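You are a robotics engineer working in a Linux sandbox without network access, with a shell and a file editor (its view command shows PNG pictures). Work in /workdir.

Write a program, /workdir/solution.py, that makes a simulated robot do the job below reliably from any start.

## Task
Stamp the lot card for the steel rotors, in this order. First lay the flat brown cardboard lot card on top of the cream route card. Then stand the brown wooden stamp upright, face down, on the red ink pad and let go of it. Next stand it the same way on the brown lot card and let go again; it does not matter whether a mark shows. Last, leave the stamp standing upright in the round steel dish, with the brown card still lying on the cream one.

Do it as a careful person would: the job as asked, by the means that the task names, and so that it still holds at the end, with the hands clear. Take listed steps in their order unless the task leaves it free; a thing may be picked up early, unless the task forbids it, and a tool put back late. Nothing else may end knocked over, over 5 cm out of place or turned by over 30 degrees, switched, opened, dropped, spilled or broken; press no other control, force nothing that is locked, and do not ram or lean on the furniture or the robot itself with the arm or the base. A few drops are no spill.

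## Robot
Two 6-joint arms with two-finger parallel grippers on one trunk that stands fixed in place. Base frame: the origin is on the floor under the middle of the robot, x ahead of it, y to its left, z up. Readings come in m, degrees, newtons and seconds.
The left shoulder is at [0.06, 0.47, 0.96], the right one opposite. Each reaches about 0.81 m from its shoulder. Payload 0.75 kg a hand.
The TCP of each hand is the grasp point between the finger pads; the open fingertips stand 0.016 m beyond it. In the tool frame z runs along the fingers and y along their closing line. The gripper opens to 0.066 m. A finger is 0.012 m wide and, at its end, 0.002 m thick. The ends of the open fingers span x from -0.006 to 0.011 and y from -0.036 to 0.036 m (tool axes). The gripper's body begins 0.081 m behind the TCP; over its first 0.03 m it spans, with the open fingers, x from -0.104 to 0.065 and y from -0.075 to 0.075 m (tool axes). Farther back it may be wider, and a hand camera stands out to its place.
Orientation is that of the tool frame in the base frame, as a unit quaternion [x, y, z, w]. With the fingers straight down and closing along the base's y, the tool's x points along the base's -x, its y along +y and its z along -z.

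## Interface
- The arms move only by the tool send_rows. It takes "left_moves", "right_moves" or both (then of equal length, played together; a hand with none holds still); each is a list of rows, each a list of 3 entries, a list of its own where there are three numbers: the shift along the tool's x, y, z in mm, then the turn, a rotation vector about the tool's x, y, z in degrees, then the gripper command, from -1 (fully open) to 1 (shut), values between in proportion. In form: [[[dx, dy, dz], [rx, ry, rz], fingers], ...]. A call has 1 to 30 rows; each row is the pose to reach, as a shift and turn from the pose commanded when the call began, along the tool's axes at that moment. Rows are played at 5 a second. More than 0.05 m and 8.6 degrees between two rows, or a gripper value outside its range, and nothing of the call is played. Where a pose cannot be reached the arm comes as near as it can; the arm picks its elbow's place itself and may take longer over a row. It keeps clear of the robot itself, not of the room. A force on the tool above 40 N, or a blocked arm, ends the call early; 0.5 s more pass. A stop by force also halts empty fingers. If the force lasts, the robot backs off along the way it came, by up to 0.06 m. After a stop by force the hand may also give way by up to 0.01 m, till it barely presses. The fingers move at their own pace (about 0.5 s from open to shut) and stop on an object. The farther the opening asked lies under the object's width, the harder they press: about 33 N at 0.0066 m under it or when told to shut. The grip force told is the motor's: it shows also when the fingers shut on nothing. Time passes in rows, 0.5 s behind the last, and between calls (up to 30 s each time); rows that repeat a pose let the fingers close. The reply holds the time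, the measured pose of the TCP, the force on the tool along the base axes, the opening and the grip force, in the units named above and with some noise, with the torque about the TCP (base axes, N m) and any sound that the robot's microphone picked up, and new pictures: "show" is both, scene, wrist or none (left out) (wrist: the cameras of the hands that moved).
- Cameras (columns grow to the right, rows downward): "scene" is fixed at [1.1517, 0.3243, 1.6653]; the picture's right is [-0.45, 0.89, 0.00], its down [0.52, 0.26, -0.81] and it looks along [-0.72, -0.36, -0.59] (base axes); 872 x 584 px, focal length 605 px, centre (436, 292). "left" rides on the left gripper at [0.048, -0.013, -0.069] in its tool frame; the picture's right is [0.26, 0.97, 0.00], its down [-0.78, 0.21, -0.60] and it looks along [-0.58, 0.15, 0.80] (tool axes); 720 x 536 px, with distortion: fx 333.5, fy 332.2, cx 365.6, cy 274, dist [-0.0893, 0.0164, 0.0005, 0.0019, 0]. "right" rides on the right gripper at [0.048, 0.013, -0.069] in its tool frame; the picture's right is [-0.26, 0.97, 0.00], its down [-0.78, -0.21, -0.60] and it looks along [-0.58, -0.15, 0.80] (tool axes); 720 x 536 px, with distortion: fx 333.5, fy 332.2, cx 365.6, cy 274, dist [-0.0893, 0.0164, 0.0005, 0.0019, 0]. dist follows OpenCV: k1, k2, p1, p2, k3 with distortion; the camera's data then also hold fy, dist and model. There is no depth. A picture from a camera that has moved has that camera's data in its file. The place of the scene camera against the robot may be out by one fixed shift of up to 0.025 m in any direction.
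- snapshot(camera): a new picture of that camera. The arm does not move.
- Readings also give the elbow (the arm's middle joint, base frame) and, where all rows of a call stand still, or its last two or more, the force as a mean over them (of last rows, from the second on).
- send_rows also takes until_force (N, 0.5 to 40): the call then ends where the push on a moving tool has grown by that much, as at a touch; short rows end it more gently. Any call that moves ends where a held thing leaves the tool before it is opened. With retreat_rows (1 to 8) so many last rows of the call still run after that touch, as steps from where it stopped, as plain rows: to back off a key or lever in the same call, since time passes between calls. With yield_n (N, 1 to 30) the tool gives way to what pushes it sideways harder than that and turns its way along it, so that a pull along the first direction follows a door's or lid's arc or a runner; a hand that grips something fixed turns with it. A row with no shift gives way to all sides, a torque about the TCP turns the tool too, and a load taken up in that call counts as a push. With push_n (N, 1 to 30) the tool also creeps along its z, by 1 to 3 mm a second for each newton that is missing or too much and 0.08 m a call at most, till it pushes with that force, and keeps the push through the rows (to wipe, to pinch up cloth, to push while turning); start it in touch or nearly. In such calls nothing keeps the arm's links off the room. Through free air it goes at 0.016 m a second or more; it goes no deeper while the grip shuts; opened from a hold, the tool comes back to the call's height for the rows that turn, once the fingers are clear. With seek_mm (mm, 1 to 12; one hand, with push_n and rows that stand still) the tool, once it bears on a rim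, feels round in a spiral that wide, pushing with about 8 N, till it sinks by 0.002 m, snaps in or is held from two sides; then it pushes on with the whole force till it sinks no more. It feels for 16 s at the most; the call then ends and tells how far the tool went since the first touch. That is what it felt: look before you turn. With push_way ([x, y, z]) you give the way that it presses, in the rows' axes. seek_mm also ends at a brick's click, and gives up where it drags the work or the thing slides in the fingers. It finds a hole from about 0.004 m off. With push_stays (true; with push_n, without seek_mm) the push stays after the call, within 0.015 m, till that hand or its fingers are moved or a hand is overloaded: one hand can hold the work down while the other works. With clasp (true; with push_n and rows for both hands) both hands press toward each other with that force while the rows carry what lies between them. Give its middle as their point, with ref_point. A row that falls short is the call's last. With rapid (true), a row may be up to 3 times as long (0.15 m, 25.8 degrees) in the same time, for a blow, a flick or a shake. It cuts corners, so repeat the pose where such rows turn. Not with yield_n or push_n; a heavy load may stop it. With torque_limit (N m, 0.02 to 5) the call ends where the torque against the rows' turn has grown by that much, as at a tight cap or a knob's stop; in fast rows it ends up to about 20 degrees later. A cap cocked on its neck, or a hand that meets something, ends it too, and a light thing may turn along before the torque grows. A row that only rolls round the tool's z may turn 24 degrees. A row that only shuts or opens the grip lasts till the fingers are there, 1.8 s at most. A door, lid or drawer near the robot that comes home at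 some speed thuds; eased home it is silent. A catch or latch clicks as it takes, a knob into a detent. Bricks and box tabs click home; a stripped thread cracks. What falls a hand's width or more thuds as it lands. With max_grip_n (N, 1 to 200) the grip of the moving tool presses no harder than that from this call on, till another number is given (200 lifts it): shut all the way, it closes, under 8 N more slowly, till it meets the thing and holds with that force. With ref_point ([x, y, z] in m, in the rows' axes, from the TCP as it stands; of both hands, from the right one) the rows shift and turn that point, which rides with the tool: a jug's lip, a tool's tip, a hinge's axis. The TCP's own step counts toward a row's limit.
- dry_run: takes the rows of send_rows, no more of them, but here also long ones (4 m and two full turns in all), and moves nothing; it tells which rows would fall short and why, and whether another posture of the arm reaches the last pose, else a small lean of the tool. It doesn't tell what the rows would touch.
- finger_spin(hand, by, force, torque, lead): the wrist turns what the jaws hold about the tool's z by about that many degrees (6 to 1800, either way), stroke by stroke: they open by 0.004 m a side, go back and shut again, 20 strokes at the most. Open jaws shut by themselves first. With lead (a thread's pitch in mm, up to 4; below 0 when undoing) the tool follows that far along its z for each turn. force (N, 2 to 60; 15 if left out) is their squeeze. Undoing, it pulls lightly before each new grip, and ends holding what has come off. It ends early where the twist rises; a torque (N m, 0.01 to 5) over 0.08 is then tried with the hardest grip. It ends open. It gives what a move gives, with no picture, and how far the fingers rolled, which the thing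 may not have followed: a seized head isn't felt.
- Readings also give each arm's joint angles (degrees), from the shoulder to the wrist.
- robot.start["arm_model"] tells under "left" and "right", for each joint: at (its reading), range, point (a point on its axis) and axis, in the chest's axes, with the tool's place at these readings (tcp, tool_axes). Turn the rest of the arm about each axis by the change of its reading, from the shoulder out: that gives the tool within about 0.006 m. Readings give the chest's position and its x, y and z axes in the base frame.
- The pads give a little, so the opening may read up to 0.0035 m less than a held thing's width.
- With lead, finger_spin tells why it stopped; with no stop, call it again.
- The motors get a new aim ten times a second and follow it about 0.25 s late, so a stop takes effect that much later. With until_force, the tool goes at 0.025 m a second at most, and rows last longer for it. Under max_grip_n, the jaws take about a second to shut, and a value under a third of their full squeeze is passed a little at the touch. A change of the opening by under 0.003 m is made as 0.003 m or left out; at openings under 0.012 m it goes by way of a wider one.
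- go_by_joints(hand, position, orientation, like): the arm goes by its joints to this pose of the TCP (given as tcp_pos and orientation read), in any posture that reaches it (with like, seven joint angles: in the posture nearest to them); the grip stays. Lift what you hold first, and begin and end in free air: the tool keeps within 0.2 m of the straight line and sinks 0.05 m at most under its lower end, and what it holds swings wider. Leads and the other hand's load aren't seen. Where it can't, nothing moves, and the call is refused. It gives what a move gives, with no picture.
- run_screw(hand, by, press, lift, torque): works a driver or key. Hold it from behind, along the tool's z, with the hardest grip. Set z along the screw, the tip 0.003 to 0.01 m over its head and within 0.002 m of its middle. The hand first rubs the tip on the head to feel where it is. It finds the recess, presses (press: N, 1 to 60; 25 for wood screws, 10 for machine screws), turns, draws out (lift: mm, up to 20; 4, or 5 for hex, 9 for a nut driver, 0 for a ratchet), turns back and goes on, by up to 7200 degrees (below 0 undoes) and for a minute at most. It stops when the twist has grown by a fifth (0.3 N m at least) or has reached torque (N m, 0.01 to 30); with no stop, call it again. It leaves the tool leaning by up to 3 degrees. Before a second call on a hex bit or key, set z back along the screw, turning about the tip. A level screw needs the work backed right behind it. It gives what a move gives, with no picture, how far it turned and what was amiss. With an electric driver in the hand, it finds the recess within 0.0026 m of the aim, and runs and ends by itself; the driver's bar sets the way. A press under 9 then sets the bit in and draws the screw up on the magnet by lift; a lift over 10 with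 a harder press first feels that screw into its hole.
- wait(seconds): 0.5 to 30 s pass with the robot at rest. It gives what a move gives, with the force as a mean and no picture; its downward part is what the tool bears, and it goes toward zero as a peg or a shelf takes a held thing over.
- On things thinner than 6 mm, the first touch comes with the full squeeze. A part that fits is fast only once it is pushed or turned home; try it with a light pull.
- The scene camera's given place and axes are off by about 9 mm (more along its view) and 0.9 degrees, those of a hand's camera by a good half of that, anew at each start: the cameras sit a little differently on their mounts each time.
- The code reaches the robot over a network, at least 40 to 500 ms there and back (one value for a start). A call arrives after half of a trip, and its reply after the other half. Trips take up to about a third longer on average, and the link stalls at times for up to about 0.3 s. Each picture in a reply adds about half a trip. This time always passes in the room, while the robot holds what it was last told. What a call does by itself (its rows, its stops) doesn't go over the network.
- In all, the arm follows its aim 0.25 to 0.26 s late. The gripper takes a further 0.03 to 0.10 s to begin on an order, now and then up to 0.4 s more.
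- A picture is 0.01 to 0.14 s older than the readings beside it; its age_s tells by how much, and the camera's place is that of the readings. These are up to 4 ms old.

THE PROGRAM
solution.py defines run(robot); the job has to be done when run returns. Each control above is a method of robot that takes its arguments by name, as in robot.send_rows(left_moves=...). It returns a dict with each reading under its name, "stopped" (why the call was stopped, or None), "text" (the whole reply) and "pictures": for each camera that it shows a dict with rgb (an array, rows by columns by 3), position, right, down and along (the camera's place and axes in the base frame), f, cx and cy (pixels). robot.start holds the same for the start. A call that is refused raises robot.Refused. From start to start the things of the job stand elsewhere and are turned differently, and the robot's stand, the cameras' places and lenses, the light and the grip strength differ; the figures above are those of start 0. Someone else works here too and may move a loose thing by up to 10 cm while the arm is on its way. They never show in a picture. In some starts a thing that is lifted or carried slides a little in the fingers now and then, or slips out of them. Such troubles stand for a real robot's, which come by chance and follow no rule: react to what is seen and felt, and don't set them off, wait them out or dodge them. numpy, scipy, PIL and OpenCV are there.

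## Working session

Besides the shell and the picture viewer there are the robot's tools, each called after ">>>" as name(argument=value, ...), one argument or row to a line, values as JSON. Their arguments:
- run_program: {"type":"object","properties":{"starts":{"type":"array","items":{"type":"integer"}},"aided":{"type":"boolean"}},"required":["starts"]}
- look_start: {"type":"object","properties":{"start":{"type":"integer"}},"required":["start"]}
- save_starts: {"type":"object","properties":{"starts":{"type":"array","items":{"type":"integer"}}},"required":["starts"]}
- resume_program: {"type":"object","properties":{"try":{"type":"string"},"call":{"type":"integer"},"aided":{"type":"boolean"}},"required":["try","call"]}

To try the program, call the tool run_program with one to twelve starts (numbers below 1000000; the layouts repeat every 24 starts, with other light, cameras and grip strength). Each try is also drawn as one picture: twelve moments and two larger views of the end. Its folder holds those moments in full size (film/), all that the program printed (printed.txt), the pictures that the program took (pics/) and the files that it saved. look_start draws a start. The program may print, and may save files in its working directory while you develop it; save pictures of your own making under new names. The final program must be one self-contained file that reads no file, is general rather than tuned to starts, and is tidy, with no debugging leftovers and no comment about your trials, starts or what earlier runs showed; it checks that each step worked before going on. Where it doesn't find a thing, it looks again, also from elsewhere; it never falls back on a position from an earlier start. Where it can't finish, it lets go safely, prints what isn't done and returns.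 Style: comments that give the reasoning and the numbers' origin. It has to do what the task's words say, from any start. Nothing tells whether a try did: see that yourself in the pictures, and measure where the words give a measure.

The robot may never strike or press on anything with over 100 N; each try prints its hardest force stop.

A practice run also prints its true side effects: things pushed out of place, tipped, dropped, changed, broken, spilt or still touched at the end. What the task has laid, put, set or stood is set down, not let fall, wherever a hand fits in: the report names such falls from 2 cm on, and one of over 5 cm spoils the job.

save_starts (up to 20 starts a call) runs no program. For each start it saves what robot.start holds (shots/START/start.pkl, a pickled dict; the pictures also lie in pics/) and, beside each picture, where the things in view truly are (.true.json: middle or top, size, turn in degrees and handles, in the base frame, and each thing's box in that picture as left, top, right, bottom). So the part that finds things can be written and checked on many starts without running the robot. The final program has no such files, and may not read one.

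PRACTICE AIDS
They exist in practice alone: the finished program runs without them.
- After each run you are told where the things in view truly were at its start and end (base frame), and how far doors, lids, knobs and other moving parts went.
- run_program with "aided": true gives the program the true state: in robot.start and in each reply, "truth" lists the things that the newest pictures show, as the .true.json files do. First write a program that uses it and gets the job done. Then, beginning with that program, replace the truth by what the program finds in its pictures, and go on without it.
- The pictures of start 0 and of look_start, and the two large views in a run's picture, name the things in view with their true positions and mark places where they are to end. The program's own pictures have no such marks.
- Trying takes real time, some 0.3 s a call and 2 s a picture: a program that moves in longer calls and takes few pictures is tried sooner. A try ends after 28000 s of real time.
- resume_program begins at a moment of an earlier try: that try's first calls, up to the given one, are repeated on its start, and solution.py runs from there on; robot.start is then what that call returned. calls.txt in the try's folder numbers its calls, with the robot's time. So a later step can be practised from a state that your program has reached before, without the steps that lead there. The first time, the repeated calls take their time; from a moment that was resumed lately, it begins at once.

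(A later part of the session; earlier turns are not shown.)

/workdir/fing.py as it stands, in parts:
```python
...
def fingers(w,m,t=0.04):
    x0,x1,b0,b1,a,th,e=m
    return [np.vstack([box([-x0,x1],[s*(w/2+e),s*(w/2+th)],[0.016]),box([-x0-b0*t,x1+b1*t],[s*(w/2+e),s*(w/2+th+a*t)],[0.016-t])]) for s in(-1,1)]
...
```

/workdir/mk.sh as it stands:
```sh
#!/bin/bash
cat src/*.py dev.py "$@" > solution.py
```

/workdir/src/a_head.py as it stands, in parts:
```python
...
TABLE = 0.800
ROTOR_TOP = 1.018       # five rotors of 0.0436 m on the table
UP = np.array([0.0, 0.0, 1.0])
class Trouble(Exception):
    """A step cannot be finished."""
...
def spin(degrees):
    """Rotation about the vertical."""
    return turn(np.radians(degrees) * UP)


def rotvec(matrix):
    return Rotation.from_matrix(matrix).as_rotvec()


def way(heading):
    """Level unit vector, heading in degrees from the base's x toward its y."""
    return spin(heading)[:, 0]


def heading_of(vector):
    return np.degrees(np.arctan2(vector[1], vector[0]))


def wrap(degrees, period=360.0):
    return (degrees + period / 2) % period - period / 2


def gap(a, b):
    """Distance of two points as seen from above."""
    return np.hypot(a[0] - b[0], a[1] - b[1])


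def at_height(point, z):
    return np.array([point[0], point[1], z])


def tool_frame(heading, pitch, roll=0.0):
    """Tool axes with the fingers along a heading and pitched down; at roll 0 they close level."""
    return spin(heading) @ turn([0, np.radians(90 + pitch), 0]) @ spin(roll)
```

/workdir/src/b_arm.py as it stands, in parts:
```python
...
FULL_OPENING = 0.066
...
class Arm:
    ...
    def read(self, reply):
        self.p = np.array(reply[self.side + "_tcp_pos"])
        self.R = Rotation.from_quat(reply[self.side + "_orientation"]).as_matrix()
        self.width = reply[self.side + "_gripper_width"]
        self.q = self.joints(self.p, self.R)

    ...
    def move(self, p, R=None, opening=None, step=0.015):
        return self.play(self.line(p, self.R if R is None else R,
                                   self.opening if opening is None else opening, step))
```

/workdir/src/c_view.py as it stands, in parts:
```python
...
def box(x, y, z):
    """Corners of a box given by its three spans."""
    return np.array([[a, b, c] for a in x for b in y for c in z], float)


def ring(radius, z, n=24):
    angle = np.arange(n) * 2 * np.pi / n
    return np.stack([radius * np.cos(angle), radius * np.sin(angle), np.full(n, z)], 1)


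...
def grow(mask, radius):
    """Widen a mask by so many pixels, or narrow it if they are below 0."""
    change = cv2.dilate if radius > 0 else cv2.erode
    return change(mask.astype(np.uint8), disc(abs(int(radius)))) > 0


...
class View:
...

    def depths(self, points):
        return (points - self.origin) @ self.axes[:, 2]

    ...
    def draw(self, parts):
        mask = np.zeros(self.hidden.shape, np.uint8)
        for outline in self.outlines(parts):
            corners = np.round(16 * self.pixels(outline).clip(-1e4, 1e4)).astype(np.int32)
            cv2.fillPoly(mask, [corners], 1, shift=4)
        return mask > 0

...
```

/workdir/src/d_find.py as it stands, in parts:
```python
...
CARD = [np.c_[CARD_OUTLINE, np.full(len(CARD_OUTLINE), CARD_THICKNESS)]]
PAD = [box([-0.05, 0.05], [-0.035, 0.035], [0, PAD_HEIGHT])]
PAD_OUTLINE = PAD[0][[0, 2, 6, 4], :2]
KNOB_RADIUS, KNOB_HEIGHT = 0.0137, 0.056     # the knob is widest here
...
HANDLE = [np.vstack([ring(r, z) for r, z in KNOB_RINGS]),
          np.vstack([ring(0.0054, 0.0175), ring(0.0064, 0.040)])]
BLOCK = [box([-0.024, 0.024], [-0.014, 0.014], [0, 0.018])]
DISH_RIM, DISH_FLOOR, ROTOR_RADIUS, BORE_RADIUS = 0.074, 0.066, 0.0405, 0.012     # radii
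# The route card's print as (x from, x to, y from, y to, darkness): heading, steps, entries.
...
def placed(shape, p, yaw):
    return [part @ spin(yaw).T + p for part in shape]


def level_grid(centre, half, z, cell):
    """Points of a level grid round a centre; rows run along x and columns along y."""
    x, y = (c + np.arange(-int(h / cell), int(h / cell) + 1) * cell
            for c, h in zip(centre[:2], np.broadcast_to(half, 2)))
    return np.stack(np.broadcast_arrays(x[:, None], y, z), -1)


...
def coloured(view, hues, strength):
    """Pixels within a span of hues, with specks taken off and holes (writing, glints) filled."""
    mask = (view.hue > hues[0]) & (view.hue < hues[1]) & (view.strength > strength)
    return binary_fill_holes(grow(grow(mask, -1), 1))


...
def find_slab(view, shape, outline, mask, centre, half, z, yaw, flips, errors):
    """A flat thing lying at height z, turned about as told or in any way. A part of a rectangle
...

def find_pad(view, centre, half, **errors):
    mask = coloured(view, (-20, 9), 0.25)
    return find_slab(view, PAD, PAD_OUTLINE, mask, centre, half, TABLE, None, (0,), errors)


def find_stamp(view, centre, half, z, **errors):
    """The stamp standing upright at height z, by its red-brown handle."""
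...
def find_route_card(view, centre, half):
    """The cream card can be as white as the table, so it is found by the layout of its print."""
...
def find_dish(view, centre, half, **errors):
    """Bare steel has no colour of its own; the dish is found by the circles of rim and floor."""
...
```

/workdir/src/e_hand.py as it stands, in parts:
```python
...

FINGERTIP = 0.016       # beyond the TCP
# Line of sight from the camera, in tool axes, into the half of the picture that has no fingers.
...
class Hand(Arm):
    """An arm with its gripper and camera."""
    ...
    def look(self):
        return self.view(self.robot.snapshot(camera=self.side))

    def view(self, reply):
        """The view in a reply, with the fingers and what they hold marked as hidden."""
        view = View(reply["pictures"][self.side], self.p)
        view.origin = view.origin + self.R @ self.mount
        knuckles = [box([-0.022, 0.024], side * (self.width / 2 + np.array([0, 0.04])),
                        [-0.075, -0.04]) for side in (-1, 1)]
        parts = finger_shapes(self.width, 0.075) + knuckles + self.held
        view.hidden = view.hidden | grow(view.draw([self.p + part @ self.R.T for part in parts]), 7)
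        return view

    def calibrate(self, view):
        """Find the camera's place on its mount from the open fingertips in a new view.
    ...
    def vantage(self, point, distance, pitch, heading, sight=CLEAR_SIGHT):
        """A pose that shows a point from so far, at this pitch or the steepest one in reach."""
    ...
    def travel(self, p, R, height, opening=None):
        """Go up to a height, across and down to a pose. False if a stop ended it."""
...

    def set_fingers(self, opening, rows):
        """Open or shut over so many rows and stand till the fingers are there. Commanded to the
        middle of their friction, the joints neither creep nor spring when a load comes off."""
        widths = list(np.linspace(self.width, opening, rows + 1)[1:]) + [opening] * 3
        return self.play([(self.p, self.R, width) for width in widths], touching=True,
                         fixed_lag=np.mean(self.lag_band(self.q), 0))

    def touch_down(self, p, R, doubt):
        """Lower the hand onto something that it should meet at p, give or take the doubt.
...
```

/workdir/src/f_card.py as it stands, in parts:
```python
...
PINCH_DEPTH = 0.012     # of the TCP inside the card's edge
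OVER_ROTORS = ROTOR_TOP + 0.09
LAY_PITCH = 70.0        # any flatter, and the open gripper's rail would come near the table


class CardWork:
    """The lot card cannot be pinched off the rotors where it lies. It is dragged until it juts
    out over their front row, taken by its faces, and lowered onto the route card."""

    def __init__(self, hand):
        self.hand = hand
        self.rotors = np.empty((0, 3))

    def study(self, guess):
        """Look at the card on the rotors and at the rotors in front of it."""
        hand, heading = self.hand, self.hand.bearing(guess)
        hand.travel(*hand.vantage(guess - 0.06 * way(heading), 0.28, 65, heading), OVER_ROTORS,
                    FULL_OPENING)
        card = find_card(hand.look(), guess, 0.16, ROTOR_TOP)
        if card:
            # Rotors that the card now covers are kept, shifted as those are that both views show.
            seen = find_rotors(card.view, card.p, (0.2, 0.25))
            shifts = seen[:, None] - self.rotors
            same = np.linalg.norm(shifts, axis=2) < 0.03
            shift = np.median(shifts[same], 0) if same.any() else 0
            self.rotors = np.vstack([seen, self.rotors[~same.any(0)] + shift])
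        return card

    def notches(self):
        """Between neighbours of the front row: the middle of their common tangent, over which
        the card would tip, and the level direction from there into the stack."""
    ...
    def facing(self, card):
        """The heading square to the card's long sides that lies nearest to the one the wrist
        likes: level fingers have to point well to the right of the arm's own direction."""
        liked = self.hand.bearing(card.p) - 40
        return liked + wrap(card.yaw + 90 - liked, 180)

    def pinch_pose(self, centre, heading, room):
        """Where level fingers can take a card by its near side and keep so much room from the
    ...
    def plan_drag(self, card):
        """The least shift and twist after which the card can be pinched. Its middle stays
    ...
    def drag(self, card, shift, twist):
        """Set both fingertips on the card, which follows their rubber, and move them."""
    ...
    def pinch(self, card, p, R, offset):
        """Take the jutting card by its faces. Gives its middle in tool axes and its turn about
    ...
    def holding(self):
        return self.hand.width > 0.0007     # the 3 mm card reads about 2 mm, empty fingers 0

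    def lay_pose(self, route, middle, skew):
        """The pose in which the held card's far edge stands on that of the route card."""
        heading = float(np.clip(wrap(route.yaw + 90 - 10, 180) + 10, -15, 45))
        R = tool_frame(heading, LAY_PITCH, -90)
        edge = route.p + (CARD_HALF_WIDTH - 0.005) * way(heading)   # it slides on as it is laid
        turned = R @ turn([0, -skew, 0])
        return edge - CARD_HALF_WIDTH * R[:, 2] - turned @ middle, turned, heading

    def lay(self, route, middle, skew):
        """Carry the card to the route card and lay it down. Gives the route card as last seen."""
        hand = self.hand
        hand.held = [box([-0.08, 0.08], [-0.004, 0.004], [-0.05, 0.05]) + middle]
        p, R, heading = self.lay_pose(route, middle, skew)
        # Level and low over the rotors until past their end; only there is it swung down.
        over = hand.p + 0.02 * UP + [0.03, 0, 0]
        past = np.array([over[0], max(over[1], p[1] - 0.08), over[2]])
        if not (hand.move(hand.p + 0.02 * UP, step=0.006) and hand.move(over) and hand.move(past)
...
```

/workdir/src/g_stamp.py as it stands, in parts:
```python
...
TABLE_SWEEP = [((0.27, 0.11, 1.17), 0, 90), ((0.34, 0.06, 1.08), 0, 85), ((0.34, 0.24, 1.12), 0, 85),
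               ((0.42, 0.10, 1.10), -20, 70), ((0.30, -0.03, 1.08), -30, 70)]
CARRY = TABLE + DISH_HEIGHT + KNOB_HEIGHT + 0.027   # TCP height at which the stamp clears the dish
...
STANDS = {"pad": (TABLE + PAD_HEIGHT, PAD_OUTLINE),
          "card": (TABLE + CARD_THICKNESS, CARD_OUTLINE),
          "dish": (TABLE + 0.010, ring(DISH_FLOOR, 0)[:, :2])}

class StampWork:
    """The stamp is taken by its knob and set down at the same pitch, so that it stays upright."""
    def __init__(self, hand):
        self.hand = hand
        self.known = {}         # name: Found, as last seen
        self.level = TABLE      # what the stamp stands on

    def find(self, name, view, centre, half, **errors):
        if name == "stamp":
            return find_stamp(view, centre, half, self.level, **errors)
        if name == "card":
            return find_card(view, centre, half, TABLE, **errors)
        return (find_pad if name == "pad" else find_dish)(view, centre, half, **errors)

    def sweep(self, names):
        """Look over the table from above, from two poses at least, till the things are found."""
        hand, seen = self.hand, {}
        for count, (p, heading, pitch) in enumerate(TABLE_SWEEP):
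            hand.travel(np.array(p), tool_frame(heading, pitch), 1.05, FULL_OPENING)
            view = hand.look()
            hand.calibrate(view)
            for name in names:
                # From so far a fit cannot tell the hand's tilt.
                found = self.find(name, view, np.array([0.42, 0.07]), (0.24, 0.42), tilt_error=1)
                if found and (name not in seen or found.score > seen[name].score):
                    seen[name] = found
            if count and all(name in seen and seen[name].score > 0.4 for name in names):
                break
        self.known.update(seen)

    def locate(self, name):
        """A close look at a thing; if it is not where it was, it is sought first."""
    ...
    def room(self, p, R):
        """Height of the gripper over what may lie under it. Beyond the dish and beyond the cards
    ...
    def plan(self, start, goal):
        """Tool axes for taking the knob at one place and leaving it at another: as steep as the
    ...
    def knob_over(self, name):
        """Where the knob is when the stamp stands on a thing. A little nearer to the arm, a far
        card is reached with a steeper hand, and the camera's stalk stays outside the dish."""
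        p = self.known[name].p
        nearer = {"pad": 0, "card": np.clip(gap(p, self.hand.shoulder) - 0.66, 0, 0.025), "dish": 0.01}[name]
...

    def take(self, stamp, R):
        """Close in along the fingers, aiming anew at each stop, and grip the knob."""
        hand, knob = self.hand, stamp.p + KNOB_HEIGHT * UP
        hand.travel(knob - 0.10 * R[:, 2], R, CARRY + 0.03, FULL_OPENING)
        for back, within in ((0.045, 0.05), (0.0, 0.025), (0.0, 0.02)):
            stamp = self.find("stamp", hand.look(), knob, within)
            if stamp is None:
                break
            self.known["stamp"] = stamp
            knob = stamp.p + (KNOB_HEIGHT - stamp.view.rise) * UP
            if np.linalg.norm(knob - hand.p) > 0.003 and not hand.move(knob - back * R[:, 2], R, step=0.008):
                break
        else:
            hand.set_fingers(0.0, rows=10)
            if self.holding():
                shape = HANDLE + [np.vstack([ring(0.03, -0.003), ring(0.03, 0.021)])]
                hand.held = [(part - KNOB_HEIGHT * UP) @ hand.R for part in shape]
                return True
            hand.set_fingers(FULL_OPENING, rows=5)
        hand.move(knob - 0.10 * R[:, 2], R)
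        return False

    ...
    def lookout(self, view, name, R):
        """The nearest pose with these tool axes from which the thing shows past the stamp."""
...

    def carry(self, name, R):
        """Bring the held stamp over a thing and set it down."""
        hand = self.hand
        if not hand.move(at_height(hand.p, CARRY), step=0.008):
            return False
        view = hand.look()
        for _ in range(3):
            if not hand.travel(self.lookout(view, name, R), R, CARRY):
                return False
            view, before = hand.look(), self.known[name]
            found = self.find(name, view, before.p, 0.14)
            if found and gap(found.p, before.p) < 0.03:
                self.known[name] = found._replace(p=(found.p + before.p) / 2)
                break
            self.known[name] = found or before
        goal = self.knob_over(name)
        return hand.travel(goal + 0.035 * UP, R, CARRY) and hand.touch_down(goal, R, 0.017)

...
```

```bash
cd /workdir; cp -r src src_018; python - <<'E'
import re
def sub(f,a,b):
    s=open(f).read();assert s.count(a)==1,(f,a,s.count(a));open(f,'w').write(s.replace(a,b))
# finders: pad with known yaw, outline margin helper
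sub('src/d_find.py','''def find_pad(view, centre, half, **errors):
    mask = coloured(view, (-20, 9), 0.25)
    return find_slab(view, PAD, PAD_OUTLINE, mask, centre, half, TABLE, None, (0,), errors)
''','''def find_pad(view, centre, half, yaw=None, **errors):
    mask = coloured(view, (-20, 9), 0.25)
    return find_slab(view, PAD, PAD_OUTLINE, mask, centre, half, TABLE, yaw, (0,), errors)
''')
sub('src/d_find.py','''def level_grid(centre, half, z, cell):''','''def depth_in(outline, thing, point):
    """How far a point lies inside a thing's outline, as seen from above."""
    local = 1000 * (point - thing.p) @ spin(thing.yaw)
    return cv2.pointPolygonTest(np.float32(1000 * outline), (local[0], local[1]), True) / 1000


def level_grid(centre, half, z, cell):''')
sub('src/c_view.py','''    def depths(self, points):''','''    def without(self, parts):
        """The same picture with these parts, and 7 pixels round them, counted as hidden."""
        view = copy.copy(self)
        view.hidden = self.hidden | grow(self.draw(parts), 7)
        return view

    def depths(self, points):''')
sub('src/e_hand.py','''        view.hidden = view.hidden | grow(view.draw([self.p + part @ self.R.T for part in parts]), 7)
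        return view
''','''        return view.without([self.p + part @ self.R.T for part in parts])
''')
sub('src/e_hand.py','''    def set_fingers(self''','''    def survey(self, p, heading, pitch):
        """The view from a pose high over everything, with open fingers."""
        self.travel(np.array(p), tool_frame(heading, pitch), min(p[2], OVER_ROTORS), FULL_OPENING)
        view = self.look()
        self.calibrate(view)
        return view

    def park(self):
        """Out of the other arm's way and clear of everything."""
        self.travel(np.array([0.30, 0.96 * self.shoulder[1], 1.17]), tool_frame(0, 90), OVER_ROTORS)

    def set_fingers(self''')
sub('src/f_card.py','''OVER_ROTORS = ROTOR_TOP + 0.09
''','')
sub('src/e_hand.py','''FINGERTIP = 0.016 ''','''OVER_ROTORS = ROTOR_TOP + 0.09      # TCP height at which the hand clears everything
FINGERTIP = 0.016 ''')
sub('src/f_card.py','''

class CardWork:''','''# Poses (position, heading, pitch) from which the right hand's camera sweeps the table and the rotors.
ROUTE_SWEEP = [((0.33, -0.14, 1.10), 0, 90), ((0.33, -0.02, 1.10), 20, 85), ((0.42, -0.12, 1.11), 10, 80),
               ((0.28, -0.20, 1.11), 30, 90), ((0.38, 0.04, 1.10), 40, 70)]
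ROTOR_SWEEP = [((0.48, -0.37, 1.20), 0, 55), ((0.48, -0.24, 1.20), 15, 55), ((0.48, -0.52, 1.20), -5, 55),
               ((0.56, -0.37, 1.22), 5, 45)]


class CardWork:''')
sub('src/f_card.py','''        self.rotors = np.empty((0, 3))
''','''        self.rotors = np.empty((0, 3))
        self.route = None       # the route card as last seen

    def seek_route_card(self):
        for pose in ROUTE_SWEEP:
            self.route = find_route_card(self.hand.survey(*pose), np.array([0.42, -0.07]), (0.2, 0.27))
            if self.route:
                return
        raise Trouble("the route card was not found")

    def seek_on_rotors(self):
        for pose in ROTOR_SWEEP:
            # From so far a fit cannot tell the hand's tilt.
            card = find_card(self.hand.survey(*pose), np.array([0.7, -0.37]), (0.2, 0.3), ROTOR_TOP,
                             tilt_error=1)
            if card:
                return card
        return None
''')
s=open('src/f_card.py').read()
i=s.index('    def lay(self, route, middle, skew):')
s=s[:i]+'''    def lay(self, middle, skew):
        """Carry the card to the route card and lay it down."""
        hand = self.hand
        hand.held = [box([-0.08, 0.08], [-0.004, 0.004], [-0.05, 0.05]) + middle]
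        p, R, heading = self.lay_pose(middle, skew)
        # Level and low over the rotors until past their end; only there is it swung down.
        over = hand.p + 0.02 * UP + [0.03, 0, 0]
        past = np.array([over[0], max(over[1], p[1] - 0.08), over[2]])
        if not (hand.move(hand.p + 0.02 * UP, step=0.006) and hand.move(over) and hand.move(past)
                and hand.move(at_height(p, over[2]), R) and hand.move(p + 0.10 * UP, R)):
            return
        for _ in range(2):
            seen = find_route_card(hand.look(), self.route.p, 0.14)
            if seen is None:
                raise Trouble("the route card is not to be seen")
            self.route = seen
            p, R, heading = self.lay_pose(middle, skew)
            if gap(p, hand.p) < 0.02 or not hand.move(p + 0.10 * UP, R):
                break
        touch = self.holding() and hand.move(p + 0.04 * UP, R) and hand.touch_down(p, R, 0.015)
        if not touch:
            return
        # The card leans back onto the lower finger as that opens, to asin(33 / 90) = 21 degrees
        # under its pitch. Its near edge is then lowered on the circle about the far one till the
        # fingertip is 10 mm over the table, and slides down the finger as that is drawn back.
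        # The height that was felt and the one that was reckoned are about equally sure.
        p, ahead = at_height(hand.p, (touch + p[2]) / 2), way(heading)
        hand.set_fingers(FULL_OPENING, rows=12)
        hand.held = []
        hand.move(p - 0.022 * ahead - 0.036 * UP, R, step=0.004)
        hand.move(p - 0.047 * ahead - 0.036 * UP, R, step=0.002)
        hand.move(p - 0.050 * ahead + 0.08 * UP, R, step=0.01)

    def take_from_rotors(self):
        """Drag the card until it can be pinched, and pinch it. Gives the grip, or None."""
        card = None
        for _ in range(10):
            card = card or self.seek_on_rotors()
            if card is None:
                return None
            card = self.study(card.p)
            if card is None:
                continue
            pose = self.pinch_pose(card.p, self.facing(card), 0.010)
            if pose:
                grip = self.pinch(card, *pose)
                if grip:
                    return grip
                continue
            # A long drag stops 25 mm short, to be looked at again before the edge. The card turns
            # by about two thirds of what the hand does.
            shift, twist = self.plan_drag(card)
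            length = np.linalg.norm(shift)
            shift = shift * (1 - 0.025 / length if length > 0.05 else 1)
            self.drag(card, shift, np.clip(1.5 * twist, -30, 30))
            card = card._replace(p=card.p + shift)
        raise Trouble("the lot card could not be taken from the rotors")

    def covered(self):
        """Whether the lot card lies on the route card."""
        hand = self.hand
        hand.travel(*hand.vantage(self.route.p, 0.25, 85, 30), OVER_ROTORS, FULL_OPENING)
        view = hand.look()
        card = find_card(view, self.route.p, 0.25, TABLE)
        if card is None:
            return False
        route = find_route_card(card.view.without(placed(CARD, card.p, card.yaw)), self.route.p, 0.14)
        if gap(card.p, self.route.p) > 0.035:
            raise Trouble("off")
        return True

    def cover_route_card(self):
        if self.route is None:
            self.seek_route_card()
        elif self.covered():
            return
        for _ in range(3):
            grip = self.take_from_rotors()
            if grip:
                self.lay(*grip)
                if self.holding() and self.hand.held:
                    raise Trouble("stopped with card")
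                self.hand.held = []
            if self.covered():
                return
        raise Trouble("the lot card would not go onto the route card")


'''
s=s.replace('''    def lay_pose(self, route, middle, skew):
        """The pose in which the held card's far edge stands on that of the route card."""
''','''    def lay_pose(self, middle, skew):
        """The pose in which the held card's far edge stands on that of the route card."""
        route = self.route
''')
open('src/f_card.py','w').write(s)

sub('src/g_stamp.py','''(TABLE + 0.010, ring''','''(TABLE + 0.014, ring''')
sub('src/g_stamp.py','''        self.level = TABLE      # what the stamp stands on

    def find(self, name, view, centre, half, **errors):
        if name == "stamp":
            return find_stamp(view, centre, half, self.level, **errors)
        if name == "card":
            return find_card(view, centre, half, TABLE, **errors)
        return (find_pad if name == "pad" else find_dish)(view, centre, half, **errors)
''','''
    def level_at(self, point):
        """The height of what lies under a point."""
        return max((level for name, (level, outline) in STANDS.items()
                    if name in self.known and depth_in(outline, self.known[name], point) > 0), default=TABLE)

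    def find(self, name, view, centre, half, yaw=None, **errors):
        if name == "stamp":
            return find_stamp(view, centre, half, self.level_at(centre), **errors)
        if name == "card":
            return find_card(view, centre, half, TABLE, yaw, **errors)
        if name == "pad":
            return find_pad(view, centre, half, yaw, **errors)
        return find_dish(view, centre, half, **errors)
''')
sub('src/g_stamp.py','''        for count, (p, heading, pitch) in enumerate(TABLE_SWEEP):
            hand.travel(np.array(p), tool_frame(heading, pitch), 1.05, FULL_OPENING)
            view = hand.look()
            hand.calibrate(view)
''','''        for count, pose in enumerate(TABLE_SWEEP):
            view = hand.survey(*pose)
''')
s=open('src/g_stamp.py').read()
i=s.index('    def carry(self, name, R):')
s=s[:i]+'''    def sight(self, name, R):
        """With the stamp in the hand, make sure that a thing is where it was, or see where it is
        now. Half hidden, a thing can be mistaken, so a new place has to be seen twice."""
        hand, view = self.hand, self.hand.look()
        for _ in range(4):
            before = self.known[name]
            if not hand.travel(self.lookout(view, name, R), R, CARRY):
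                return False
            view = hand.look()
            fits = [self.find(name, view, before.p, 0.04, before.yaw), self.find(name, view, before.p, 0.14)]
            found = max(filter(None, fits), key=lambda f: f.score, default=None)
            if found is None:
                continue
            if gap(found.p, before.p) < 0.035:
                self.known[name] = found._replace(p=(found.p + before.p) / 2)
                return True
            self.known[name] = found
        return False

    def carry(self, name, R):
        """Bring the held stamp over a thing and set it down; failing that, back where it stood."""
        hand = self.hand
        back = hand.p, hand.R
        hand.move(at_height(hand.p, CARRY), step=0.008)
        places = [(self.knob_over(name), R)] if self.holding() and self.sight(name, R) else []
        for knob, R in 2 * places + 2 * [back]:
            if not self.holding() or (hand.travel(knob + 0.035 * UP, R, CARRY)
                                      and hand.touch_down(knob, R, 0.017)):
                break
        self.known["stamp"] = self.known["stamp"]._replace(p=at_height(hand.p, self.level_at(hand.p)))
        self.let_go()

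    def let_go(self):
        hand = self.hand
        hand.set_fingers(FULL_OPENING, rows=8)
        hand.held = []
        hand.move(hand.p - 0.04 * hand.R[:, 2], step=0.008)
        hand.move(hand.p - 0.04 * hand.R[:, 2] + 0.03 * UP)

    def stands_on(self, name):
        """Whether one picture shows the stamp upright and well inside a thing's outline."""
        stamp = self.locate("stamp")
        before = self.known[name]
        view = stamp.view.without(placed(STAMP_HULL, stamp.p, 0))
        thing = self.find(name, view, before.p, 0.05, before.yaw, tilt_error=1, height_error=0.003)
        margin = thing and depth_in(STANDS[name][1], thing, stamp.p)
        print("margin", name, margin)
        return bool(thing) and margin > 0.016

    def stand_on(self, name):
        if not self.known:
            self.sweep(["pad", "dish", "card", "stamp"])
        for _ in range(5):
            self.locate(name)
            stamp = self.locate("stamp")
            take, leave = self.plan(stamp.p + KNOB_HEIGHT * UP, self.knob_over(name))
            if self.take(stamp, take):
                self.carry(name, leave)
                if self.stands_on(name):
                    return
        raise Trouble("the stamp would not stand on the " + name)


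'''
s=s.replace('''                shape = HANDLE + [np.vstack([ring(0.03, -0.003), ring(0.03, 0.021)])]
                hand.held = [(part - KNOB_HEIGHT * UP) @ hand.R for part in shape]
''','''                hand.held = [(part - KNOB_HEIGHT * UP) @ hand.R for part in STAMP_HULL]
''')
open('src/g_stamp.py','w').write(s)
sub('src/d_find.py','''BLOCK = [box([-0.024, 0.024], [-0.014, 0.014], [0, 0.018])]
''','''STAMP_HULL = HANDLE + [np.vstack([ring(0.028, 0), ring(0.028, 0.019)])]     # however it is turned
''')
open('src/h_run.py','w').write('''# ---------------------------------------------------------------------------------- the job

def run(robot):
    right, left = Hand(robot, "right"), Hand(robot, "left")
    for hand in (right, left):
        hand.calibrate(hand.view(robot.start))
    cards, stamp = CardWork(right), StampWork(left)
    steps = [("the lot card laid on the route card", right, cards.cover_route_card),
             ("the stamp stood on the ink pad", left, lambda: stamp.stand_on("pad")),
             ("the stamp stood on the lot card", left, lambda: stamp.stand_on("card")),
             ("the stamp left in the dish", left, lambda: stamp.stand_on("dish")),
             ("the lot card still on the route card", right, cards.cover_route_card)]
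    working = right
    for number, (_, hand, step) in enumerate(steps):
        try:
            if hand is not working:
                working.park()
            working = hand
            step()
        except (Trouble, robot.Refused) as why:
            print("Stopped: %s. Not done: %s." % (why, "; ".join(what for what, _, _ in steps[number:])))
            break
    else:
        print("The job is done.")
    working.park()
''')
E
cat > dev.py <<'E'


import pickle,builtins
np.set_printoptions(precision=4,suppress=True,linewidth=160)
HANDS={};LINES=[]
def note(*a):LINES.append(' '.join(str(x) for x in a))
def print(*a):note(*a);builtins.print(*a)
class Rec:
    """development wrapper: logs replies"""
    def __init__(s,r):
        s.r=r;s.start=r.start;s.Refused=r.Refused;s.log=[];s.last=dict(r.start);s.T={};s.tag='start';s.n=0;s.note(r.start,'start',{})
    def note(s,r,name,kw):
        import sys
        s.last={**s.last,**r}
        if 'pictures' not in r:s.last['pictures']={}
        for t in r.get('truth',[]) or []:
            k=t['name']+(str(np.round(t['centre'],2)) if 'rotor' in t['name'] else '');o=s.T.get(k);s.T[k]=t
            if o and k in('route card','ink pad','dish','lot card','inspection stamp'):
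                a,b=(np.array(u.get('centre',u.get('top'))) for u in(o,t))
                if np.linalg.norm(a-b)>0.004:note('  SHIFT',s.n,k,a,b,t['yaw'],t.get('tilt'))
        e=dict(s.last);e['pictures']={c:{**p,'rgb':cv2.imencode('.png',p['rgb'])[1]} for c,p in (r.get('pictures') or {}).items()}
        f=sys._getframe();st=[]
        while f:
            if f.f_code.co_filename==Rec.note.__code__.co_filename and f.f_code.co_name not in('note','<lambda>','run','play','look','w','<genexpr>','stand_on','cover_route_card','take_from_rotors'):st.append(f.f_code.co_name)
            f=f.f_back
        s.tag='/'.join(st[::-1][-3:]) if name!='start' else 'start'
        if name=='snapshot' and kw['camera'] in HANDS:e['mount']=HANDS[kw['camera']].mount;e['held']=HANDS[kw['camera']].held
        if r.get('stopped'):print('  STOP',s.n,s.tag,r['stopped'])
        e['T']=dict(s.T);s.log.append((s.tag,name,kw,e));s.n+=1;return r
    def __getattr__(s,name):
        return lambda **kw:s.note(getattr(s.r,name)(**kw),name,kw)
    def save(s):pickle.dump(s.log,open('log.pkl','wb'));open('notes.txt','w').write('\n'.join(LINES)+'\n')
REC=[None]
_hi=Hand.__init__
def _init(s,robot,side):_hi(s,robot,side);HANDS[side]=s
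Hand.__init__=_init
def tru(n):
    t=REC[0].T.get(n)
    return (np.array(t.get('centre',t.get('top'))),t['yaw'],t.get('tilt')) if t else (np.zeros(3),0,0)
def spy(fn,n):
    def w(view,*a,**k):
        f=fn(view,*a,**k);P,yaw,tilt=tru(n);r=REC[0]
        note(' #%d %s %s'%(r.n-1,r.tag,n[:5]),'none' if f is None else '%.2f err(%.0f %.0f) dyaw %.0f lean(%.1f %.1f) rise %.0f'%(f.score,*(1000*(f.p-P)[:2]),wrap(f.yaw-yaw,180),*np.degrees(rotvec(f.view.lean)[:2]),1000*f.view.rise),'true',P,yaw,tilt)
        return f
    return w
find_card=spy(find_card,'lot card');find_pad=spy(find_pad,'ink pad');find_stamp=spy(find_stamp,'inspection stamp');find_dish=spy(find_dish,'dish');find_route_card=spy(find_route_card,'route card')
def spym(cls,name):
    fn=getattr(cls,name)
    def w(s,*a,**k):
        o=fn(s,*a,**k);h=s if isinstance(s,Hand) else s.hand
        if name=='touch_down':note(' #%d touch'%(REC[0].n-1),o,'off',((h.p-a[0])*1000).round(),'z %.4f'%h.p[2])
        elif name=='set_fingers':note(' #%d fingers'%(REC[0].n-1),a[0],h.width)
        else:note(' #%d %s'%(REC[0].n-1,name),o)
        return o
    setattr(cls,name,w)
spym(Hand,'touch_down');spym(Hand,'set_fingers');spym(CardWork,'plan_drag');spym(CardWork,'pinch')
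_plan=StampWork.plan
def _pl(s,a,b):
    o=_plan(s,a,b);note(' plan',[(round(heading_of(R[:,2])),round(np.degrees(np.arcsin(-R[2,2]))),round(1000*s.room(p,R))) for R,p in zip(o,(a,b))]);return o
StampWork.plan=_pl
_run=run
def run(robot):
    robot=REC[0]=Rec(robot)
    try:(globals().get('test') or _run)(robot)
    finally:robot.save()
E
./mk.sh; python -c "import solution"; df -h /workdir | tail -1; du -sh runs
```

```text
/dev/vda        252G  2.6G   79G   4% /
749M	runs
```

>>> run_program(
  starts=[3,4,6,7,8,10],
  aided=true,
)

```text
start 3: the program ran to its end; ended at 282 s after 158 calls; force stops 0; side effects: none; picture: runs/019_start3/film.png
truly, at the start (base frame, m): lot card middle [0.659, -0.354, 1.02], turned -90.0 degrees; route card middle [0.35, -0.085, 0.8], turned -84.0 degrees; inspection stamp middle [0.31, 0.075, 0.835], turned -64.0 degrees; ink pad middle [0.483, 0.027, 0.807], turned 133.0 degrees; dish top [0.41, 0.259, 0.814], turned -4.0 degrees; shipping box middle [0.35, 0.43, 0.855], turned -90.0 degrees; large rotor middle [0.532, -0.622, 0.997], turned -85.0 degrees; large rotor middle [0.532, -0.622, 0.953], turned -81.0 degrees; large rotor middle [0.537, -0.539, 0.997], turned -72.0 degrees; large rotor middle [0.537, -0.539, 0.953], turned -56.0 degrees; bronze bush middle [0.37, -0.552, 0.814], turned -90.0 degrees; bronze bush middle [0.303, -0.502, 0.814], turned -90.0 degrees; large rotor middle [0.532, -0.621, 0.909], turned -70.0 degrees; scored bush middle [0.276, -0.482, 0.814], turned -90.0 degrees; large rotor middle [0.529, -0.456, 0.997], turned -82.0 degrees; large rotor middle [0.537, -0.539, 0.909], turned -84.0 degrees
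truly, at the end (base frame, m): lot card middle [0.368, -0.081, 0.802], turned -49.0 degrees; route card middle [0.353, -0.083, 0.8], turned -84.0 degrees; inspection stamp middle [0.422, 0.277, 0.849], turned 6.0 degrees; ink pad middle [0.484, 0.027, 0.807], turned 133.0 degrees; dish top [0.41, 0.259, 0.814], turned -4.0 degrees; large rotor middle [0.529, -0.456, 0.997], turned -82.0 degrees; large rotor middle [0.537, -0.374, 0.997], turned -60.0 degrees; large rotor middle [0.537, -0.539, 0.997], turned -72.0 degrees; large rotor middle [0.53, -0.456, 0.953], turned -72.0 degrees; large rotor middle [0.522, -0.291, 0.997], turned -57.0 degrees; shipping box middle [0.35, 0.43, 0.855], turned -90.0 degrees; large rotor middle [0.537, -0.373, 0.953], turned -88.0 degrees; large rotor middle [0.537, -0.539, 0.953], turned -56.0 degrees; large rotor middle [0.532, -0.622, 0.997], turned -85.0 degrees; open carton middle [0.361, -0.422, 0.861], turned -90.0 degrees; large rotor middle [0.53, -0.456, 0.909], turned -69.0 degrees
margin pad 0.03379546356201172
margin card 0.03434623757739203
margin dish 0.044077241120126544
The job is done.

start 4: the program ran to its end; ended at 296 s after 180 calls; force stops 0; side effects: none; picture: runs/019_start4/film.png
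truly, at the start (base frame, m): lot card middle [0.709, -0.404, 1.02], turned -90.0 degrees; route card middle [0.4, -0.135, 0.8], turned -84.0 degrees; inspection stamp middle [0.34, 0.07, 0.835], turned 130.0 degrees; ink pad middle [0.498, -0.02, 0.807], turned -95.0 degrees; dish top [0.444, 0.201, 0.814], turned 10.0 degrees; shipping box middle [0.4, 0.38, 0.855], turned -90.0 degrees; scored bush middle [0.326, -0.532, 0.814], turned -90.0 degrees; bronze bush middle [0.353, -0.552, 0.814], turned -90.0 degrees; large rotor middle [0.582, -0.672, 0.997], turned -85.0 degrees; bronze bush middle [0.42, -0.602, 0.814], turned -90.0 degrees; large rotor middle [0.587, -0.589, 0.997], turned -72.0 degrees; large rotor middle [0.582, -0.672, 0.953], turned -81.0 degrees; right parts cupboard door middle [0.329, 0.818, 0.92], turned to 0.0 degrees (shut 0.0, open 105.0); open carton middle [0.411, -0.472, 0.861], turned -90.0 degrees; large rotor middle [0.587, -0.589, 0.953], turned -56.0 degrees; large rotor middle [0.579, -0.506, 0.997], turned -82.0 degrees
truly, at the end (base frame, m): lot card middle [0.412, -0.133, 0.802], turned -49.0 degrees; route card middle [0.402, -0.136, 0.8], turned -84.0 degrees; inspection stamp middle [0.422, 0.193, 0.849], turned 169.0 degrees; ink pad middle [0.498, -0.021, 0.807], turned -95.0 degrees; dish top [0.444, 0.201, 0.814], turned 10.0 degrees; large rotor middle [0.579, -0.506, 0.997], turned -82.0 degrees; large rotor middle [0.587, -0.424, 0.997], turned -60.0 degrees; large rotor middle [0.572, -0.341, 0.997], turned -57.0 degrees; open carton middle [0.411, -0.472, 0.861], turned -90.0 degrees; shipping box middle [0.4, 0.38, 0.855], turned -90.0 degrees; large rotor middle [0.58, -0.506, 0.953], turned -72.0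 degrees; bronze bush middle [0.359, -0.452, 0.814], turned -90.0 degrees; large rotor middle [0.587, -0.423, 0.953], turned -88.0 degrees; large rotor middle [0.587, -0.589, 0.997], turned -72.0 degrees; scored bush middle [0.326, -0.532, 0.814], turned -90.0 degrees; large rotor middle [0.572, -0.341, 0.953], turned -86.0 degrees
truly, parts that move: right parts cupboard door turns from 0 (shut) to 105 (open) degrees: 0 at the start, 0 to 0 on the way, 0 at the end
margin pad 0.010922271728515625
margin pad 0.025364967346191408
margin card 0.03781962970333681
margin dish 0.045444689961027136
The job is done.

start 6: the program ran to its end; ended at 282 s after 156 calls; force stops 0; side effects: none; picture: runs/019_start6/film.png
truly, at the start (base frame, m): lot card middle [0.659, -0.354, 1.02], turned -90.0 degrees; route card middle [0.35, -0.085, 0.8], turned -84.0 degrees; inspection stamp middle [0.3, 0.021, 0.835], turned -64.0 degrees; ink pad middle [0.492, 0.014, 0.807], turned 120.0 degrees; dish top [0.411, 0.226, 0.814], turned -106.0 degrees; shipping box middle [0.35, 0.43, 0.855], turned -90.0 degrees; large rotor middle [0.532, -0.622, 0.997], turned -85.0 degrees; large rotor middle [0.532, -0.622, 0.953], turned -81.0 degrees; large rotor middle [0.537, -0.539, 0.997], turned -72.0 degrees; bronze bush middle [0.37, -0.552, 0.814], turned -90.0 degrees; bronze bush middle [0.303, -0.502, 0.814], turned -90.0 degrees; large rotor middle [0.537, -0.539, 0.953], turned -56.0 degrees; large rotor middle [0.532, -0.621, 0.909], turned -70.0 degrees; scored bush middle [0.276, -0.482, 0.814], turned -90.0 degrees; large rotor middle [0.529, -0.456, 0.997], turned -82.0 degrees; large rotor middle [0.537, -0.539, 0.909], turned -84.0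 degrees
truly, at the end (base frame, m): lot card middle [0.365, -0.084, 0.802], turned -49.0 degrees; route card middle [0.354, -0.081, 0.8], turned -84.0 degrees; inspection stamp middle [0.403, 0.234, 0.849], turned 28.0 degrees; ink pad middle [0.492, 0.014, 0.807], turned 120.0 degrees; dish top [0.411, 0.226, 0.814], turned -106.0 degrees; large rotor middle [0.529, -0.456, 0.997], turned -82.0 degrees; large rotor middle [0.537, -0.374, 0.997], turned -60.0 degrees; large rotor middle [0.537, -0.539, 0.997], turned -72.0 degrees; large rotor middle [0.53, -0.456, 0.953], turned -72.0 degrees; large rotor middle [0.523, -0.291, 0.997], turned -57.0 degrees; large rotor middle [0.537, -0.373, 0.953], turned -88.0 degrees; shipping box middle [0.35, 0.43, 0.855], turned -90.0 degrees; large rotor middle [0.537, -0.539, 0.953], turned -56.0 degrees; large rotor middle [0.532, -0.622, 0.997], turned -85.0 degrees; open carton middle [0.361, -0.422, 0.861], turned -90.0 degrees; large rotor middle [0.53, -0.456, 0.909], turned -69.0 degrees
margin pad 0.03217800903320313
margin card 0.040510390959032735
margin dish 0.053795121411860415
The job is done.

start 7: the program ran to its end; ended at 327 s after 170 calls; force stops 0; side effects: none; picture: runs/019_start7/film.png
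truly, at the start (base frame, m): lot card middle [0.659, -0.354, 1.02], turned -90.0 degrees; route card middle [0.35, -0.085, 0.8], turned -84.0 degrees; inspection stamp middle [0.339, 0.074, 0.835], turned 31.0 degrees; ink pad middle [0.497, 0.065, 0.807], turned -167.0 degrees; dish top [0.386, 0.234, 0.814], turned 62.0 degrees; shipping box middle [0.35, 0.43, 0.855], turned -90.0 degrees; large rotor middle [0.532, -0.622, 0.997], turned -85.0 degrees; large rotor middle [0.532, -0.622, 0.953], turned -81.0 degrees; large rotor middle [0.537, -0.539, 0.997], turned -72.0 degrees; large rotor middle [0.537, -0.539, 0.953], turned -56.0 degrees; bronze bush middle [0.37, -0.552, 0.814], turned -90.0 degrees; large rotor middle [0.532, -0.621, 0.909], turned -70.0 degrees; bronze bush middle [0.303, -0.502, 0.814], turned -90.0 degrees; scored bush middle [0.276, -0.482, 0.814], turned -90.0 degrees; large rotor middle [0.529, -0.456, 0.997], turned -82.0 degrees; large rotor middle [0.537, -0.539, 0.909], turned -84.0 degrees
truly, at the end (base frame, m): lot card middle [0.359, -0.081, 0.802], turned -48.0 degrees; route card middle [0.351, -0.083, 0.8], turned -84.0 degrees; inspection stamp middle [0.371, 0.222, 0.849], turned 94.0 degrees; ink pad middle [0.497, 0.064, 0.807], turned -167.0 degrees; dish top [0.386, 0.234, 0.814], turned 62.0 degrees; large rotor middle [0.529, -0.456, 0.997], turned -82.0 degrees; large rotor middle [0.537, -0.374, 0.997], turned -60.0 degrees; large rotor middle [0.537, -0.539, 0.997], turned -72.0 degrees; large rotor middle [0.53, -0.456, 0.953], turned -72.0 degrees; large rotor middle [0.523, -0.291, 0.997], turned -58.0 degrees; large rotor middle [0.537, -0.373, 0.953], turned -88.0 degrees; large rotor middle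 [0.537, -0.539, 0.953], turned -56.0 degrees; shipping box middle [0.35, 0.43, 0.855], turned -90.0 degrees; large rotor middle [0.532, -0.622, 0.997], turned -85.0 degrees; open carton middle [0.361, -0.422, 0.861], turned -90.0 degrees; large rotor middle [0.53, -0.456, 0.909], turned -69.0 degrees
margin pad 0.030257390975952148
margin card 0.03877597243365636
margin dish 0.04369028988369701
The job is done.

start 8: the program ran to its end; ended at 266 s after 191 calls; force stops 3, the hardest at 40 N; side effects: stamp was dropped, not set down; inspection stamp was let fall 6 cm into its place; picture: runs/019_start8/film.png
truly, at the start (base frame, m): lot card middle [0.659, -0.254, 1.02], turned -90.0 degrees; route card middle [0.35, 0.015, 0.8], turned -84.0 degrees; inspection stamp middle [0.41, 0.132, 0.835], turned -173.0 degrees; ink pad middle [0.492, 0.106, 0.807], turned -82.0 degrees; dish top [0.397, 0.3, 0.814], turned -126.0 degrees; large rotor middle [0.532, -0.522, 0.997], turned -85.0 degrees; large rotor middle [0.532, -0.522, 0.953], turned -81.0 degrees; large rotor middle [0.537, -0.439, 0.997], turned -72.0 degrees; large rotor middle [0.532, -0.521, 0.909], turned -70.0 degrees; large rotor middle [0.537, -0.439, 0.953], turned -56.0 degrees; large rotor middle [0.617, -0.526, 0.997], turned -78.0 degrees; bronze bush middle [0.37, -0.452, 0.814], turned -90.0 degrees; large rotor middle [0.532, -0.522, 0.866], turned -88.0 degrees; steel parts dish middle [0.397, 0.3, 0.821], turned -126.0 degrees; bronze bush middle [0.303, -0.402, 0.814], turned -90.0 degrees; large rotor middle [0.529, -0.356, 0.997], turned -82.0 degrees
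truly, at the end (base frame, m): lot card middle [0.368, 0.028, 0.802], turned -50.0 degrees; route card middle [0.353, 0.016, 0.8], turned -84.0 degrees; inspection stamp middle [0.384, 0.073, 0.838], turned 177.0 degrees; ink pad middle [0.492, 0.106, 0.807], turned -82.0 degrees; dish top [0.397, 0.3, 0.814], turned -126.0 degrees; large rotor middle [0.523, -0.191, 0.997], turned -58.0 degrees; large rotor middle [0.522, -0.191, 0.953], turned -86.0 degrees; large rotor middle [0.522, -0.192, 0.909], turned -76.0 degrees; bronze bush middle [0.318, -0.202, 0.814], turned -90.0 degrees; steel parts dish middle [0.397, 0.3, 0.821], turned -126.0 degrees; large rotor middle [0.522, -0.192, 0.866], turned -72.0 degrees; large rotor middle [0.605, -0.196, 0.997], turned -60.0 degrees; large rotor middle [0.537, -0.274, 0.997], turned -60.0 degrees; bronze bush middle [0.368, -0.252, 0.814], turned -90.0 degrees; large rotor middle [0.605, -0.196, 0.953], turned -55.0 degrees; large rotor middle [0.522, -0.191, 0.822], turned -77.0 degrees
  STOP 59 covered/travel stopped in row 10 (right hand): the force on the tool passed its limit at 40 N (the readings are from after the stop); the commanded pose is now the measured one
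  STOP 61 park/travel stopped in row 3 (right hand): the force on the tool passed its limit at 40 N (the readings are from after the stop) (hand on the other arm); the commanded pose is now the measured one
margin pad 0.03249490356445312
margin card 0.02633718439413378
Stopped: the stamp would not stand on the dish. Not done: the stamp left in the dish; the lot card still on the route card.
  STOP 191 park/travel stopped in row 7 (left hand): the force on the tool passed its limit at 40 N (the readings are from after the stop) (hand on the other arm); the commanded pose is now the measured one

start 10: the program ran to its end; ended at 264 s after 159 calls; force stops 0; side effects: none; picture: runs/019_start10/film.png
truly, at the start (base frame, m): lot card middle [0.659, -0.354, 1.02], turned -90.0 degrees; route card middle [0.35, -0.085, 0.8], turned -84.0 degrees; inspection stamp middle [0.352, 0.063, 0.835], turned 135.0 degrees; ink pad middle [0.495, 0.023, 0.807], turned -170.0 degrees; dish top [0.415, 0.241, 0.814], turned -83.0 degrees; shipping box middle [0.35, 0.43, 0.855], turned -90.0 degrees; large rotor middle [0.532, -0.622, 0.997], turned -85.0 degrees; large rotor middle [0.532, -0.622, 0.953], turned -81.0 degrees; large rotor middle [0.537, -0.539, 0.997], turned -72.0 degrees; large rotor middle [0.537, -0.539, 0.953], turned -56.0 degrees; bronze bush middle [0.37, -0.552, 0.814], turned -90.0 degrees; large rotor middle [0.532, -0.621, 0.909], turned -70.0 degrees; bronze bush middle [0.303, -0.502, 0.814], turned -90.0 degrees; scored bush middle [0.276, -0.482, 0.814], turned -90.0 degrees; large rotor middle [0.529, -0.456, 0.997], turned -82.0 degrees; large rotor middle [0.537, -0.539, 0.909], turned -84.0 degrees
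truly, at the end (base frame, m): lot card middle [0.361, -0.076, 0.802], turned -51.0 degrees; route card middle [0.352, -0.085, 0.8], turned -84.0 degrees; inspection stamp middle [0.408, 0.239, 0.849], turned -160.0 degrees; ink pad middle [0.495, 0.023, 0.807], turned -170.0 degrees; dish top [0.415, 0.241, 0.814], turned -83.0 degrees; large rotor middle [0.529, -0.456, 0.997], turned -82.0 degrees; large rotor middle [0.537, -0.374, 0.997], turned -60.0 degrees; large rotor middle [0.537, -0.539, 0.997], turned -72.0 degrees; large rotor middle [0.53, -0.456, 0.953], turned -72.0 degrees; large rotor middle [0.527, -0.289, 0.997], turned -59.0 degrees; large rotor middle [0.537, -0.373, 0.953], turned -88.0 degrees; large rotor middle [0.537, -0.539, 0.953], turned -56.0 degrees; shipping box middle [0.35, 0.43, 0.855], turned -90.0 degrees; large rotor middle [0.532, -0.622, 0.997], turned -85.0 degrees; open carton middle [0.361, -0.422, 0.861], turned -90.0 degrees; large rotor middle [0.53, -0.456, 0.909], turned -69.0 degrees
margin pad 0.025809120178222657
margin card 0.04039126232745006
margin dish 0.05979746524276834
The job is done.
```

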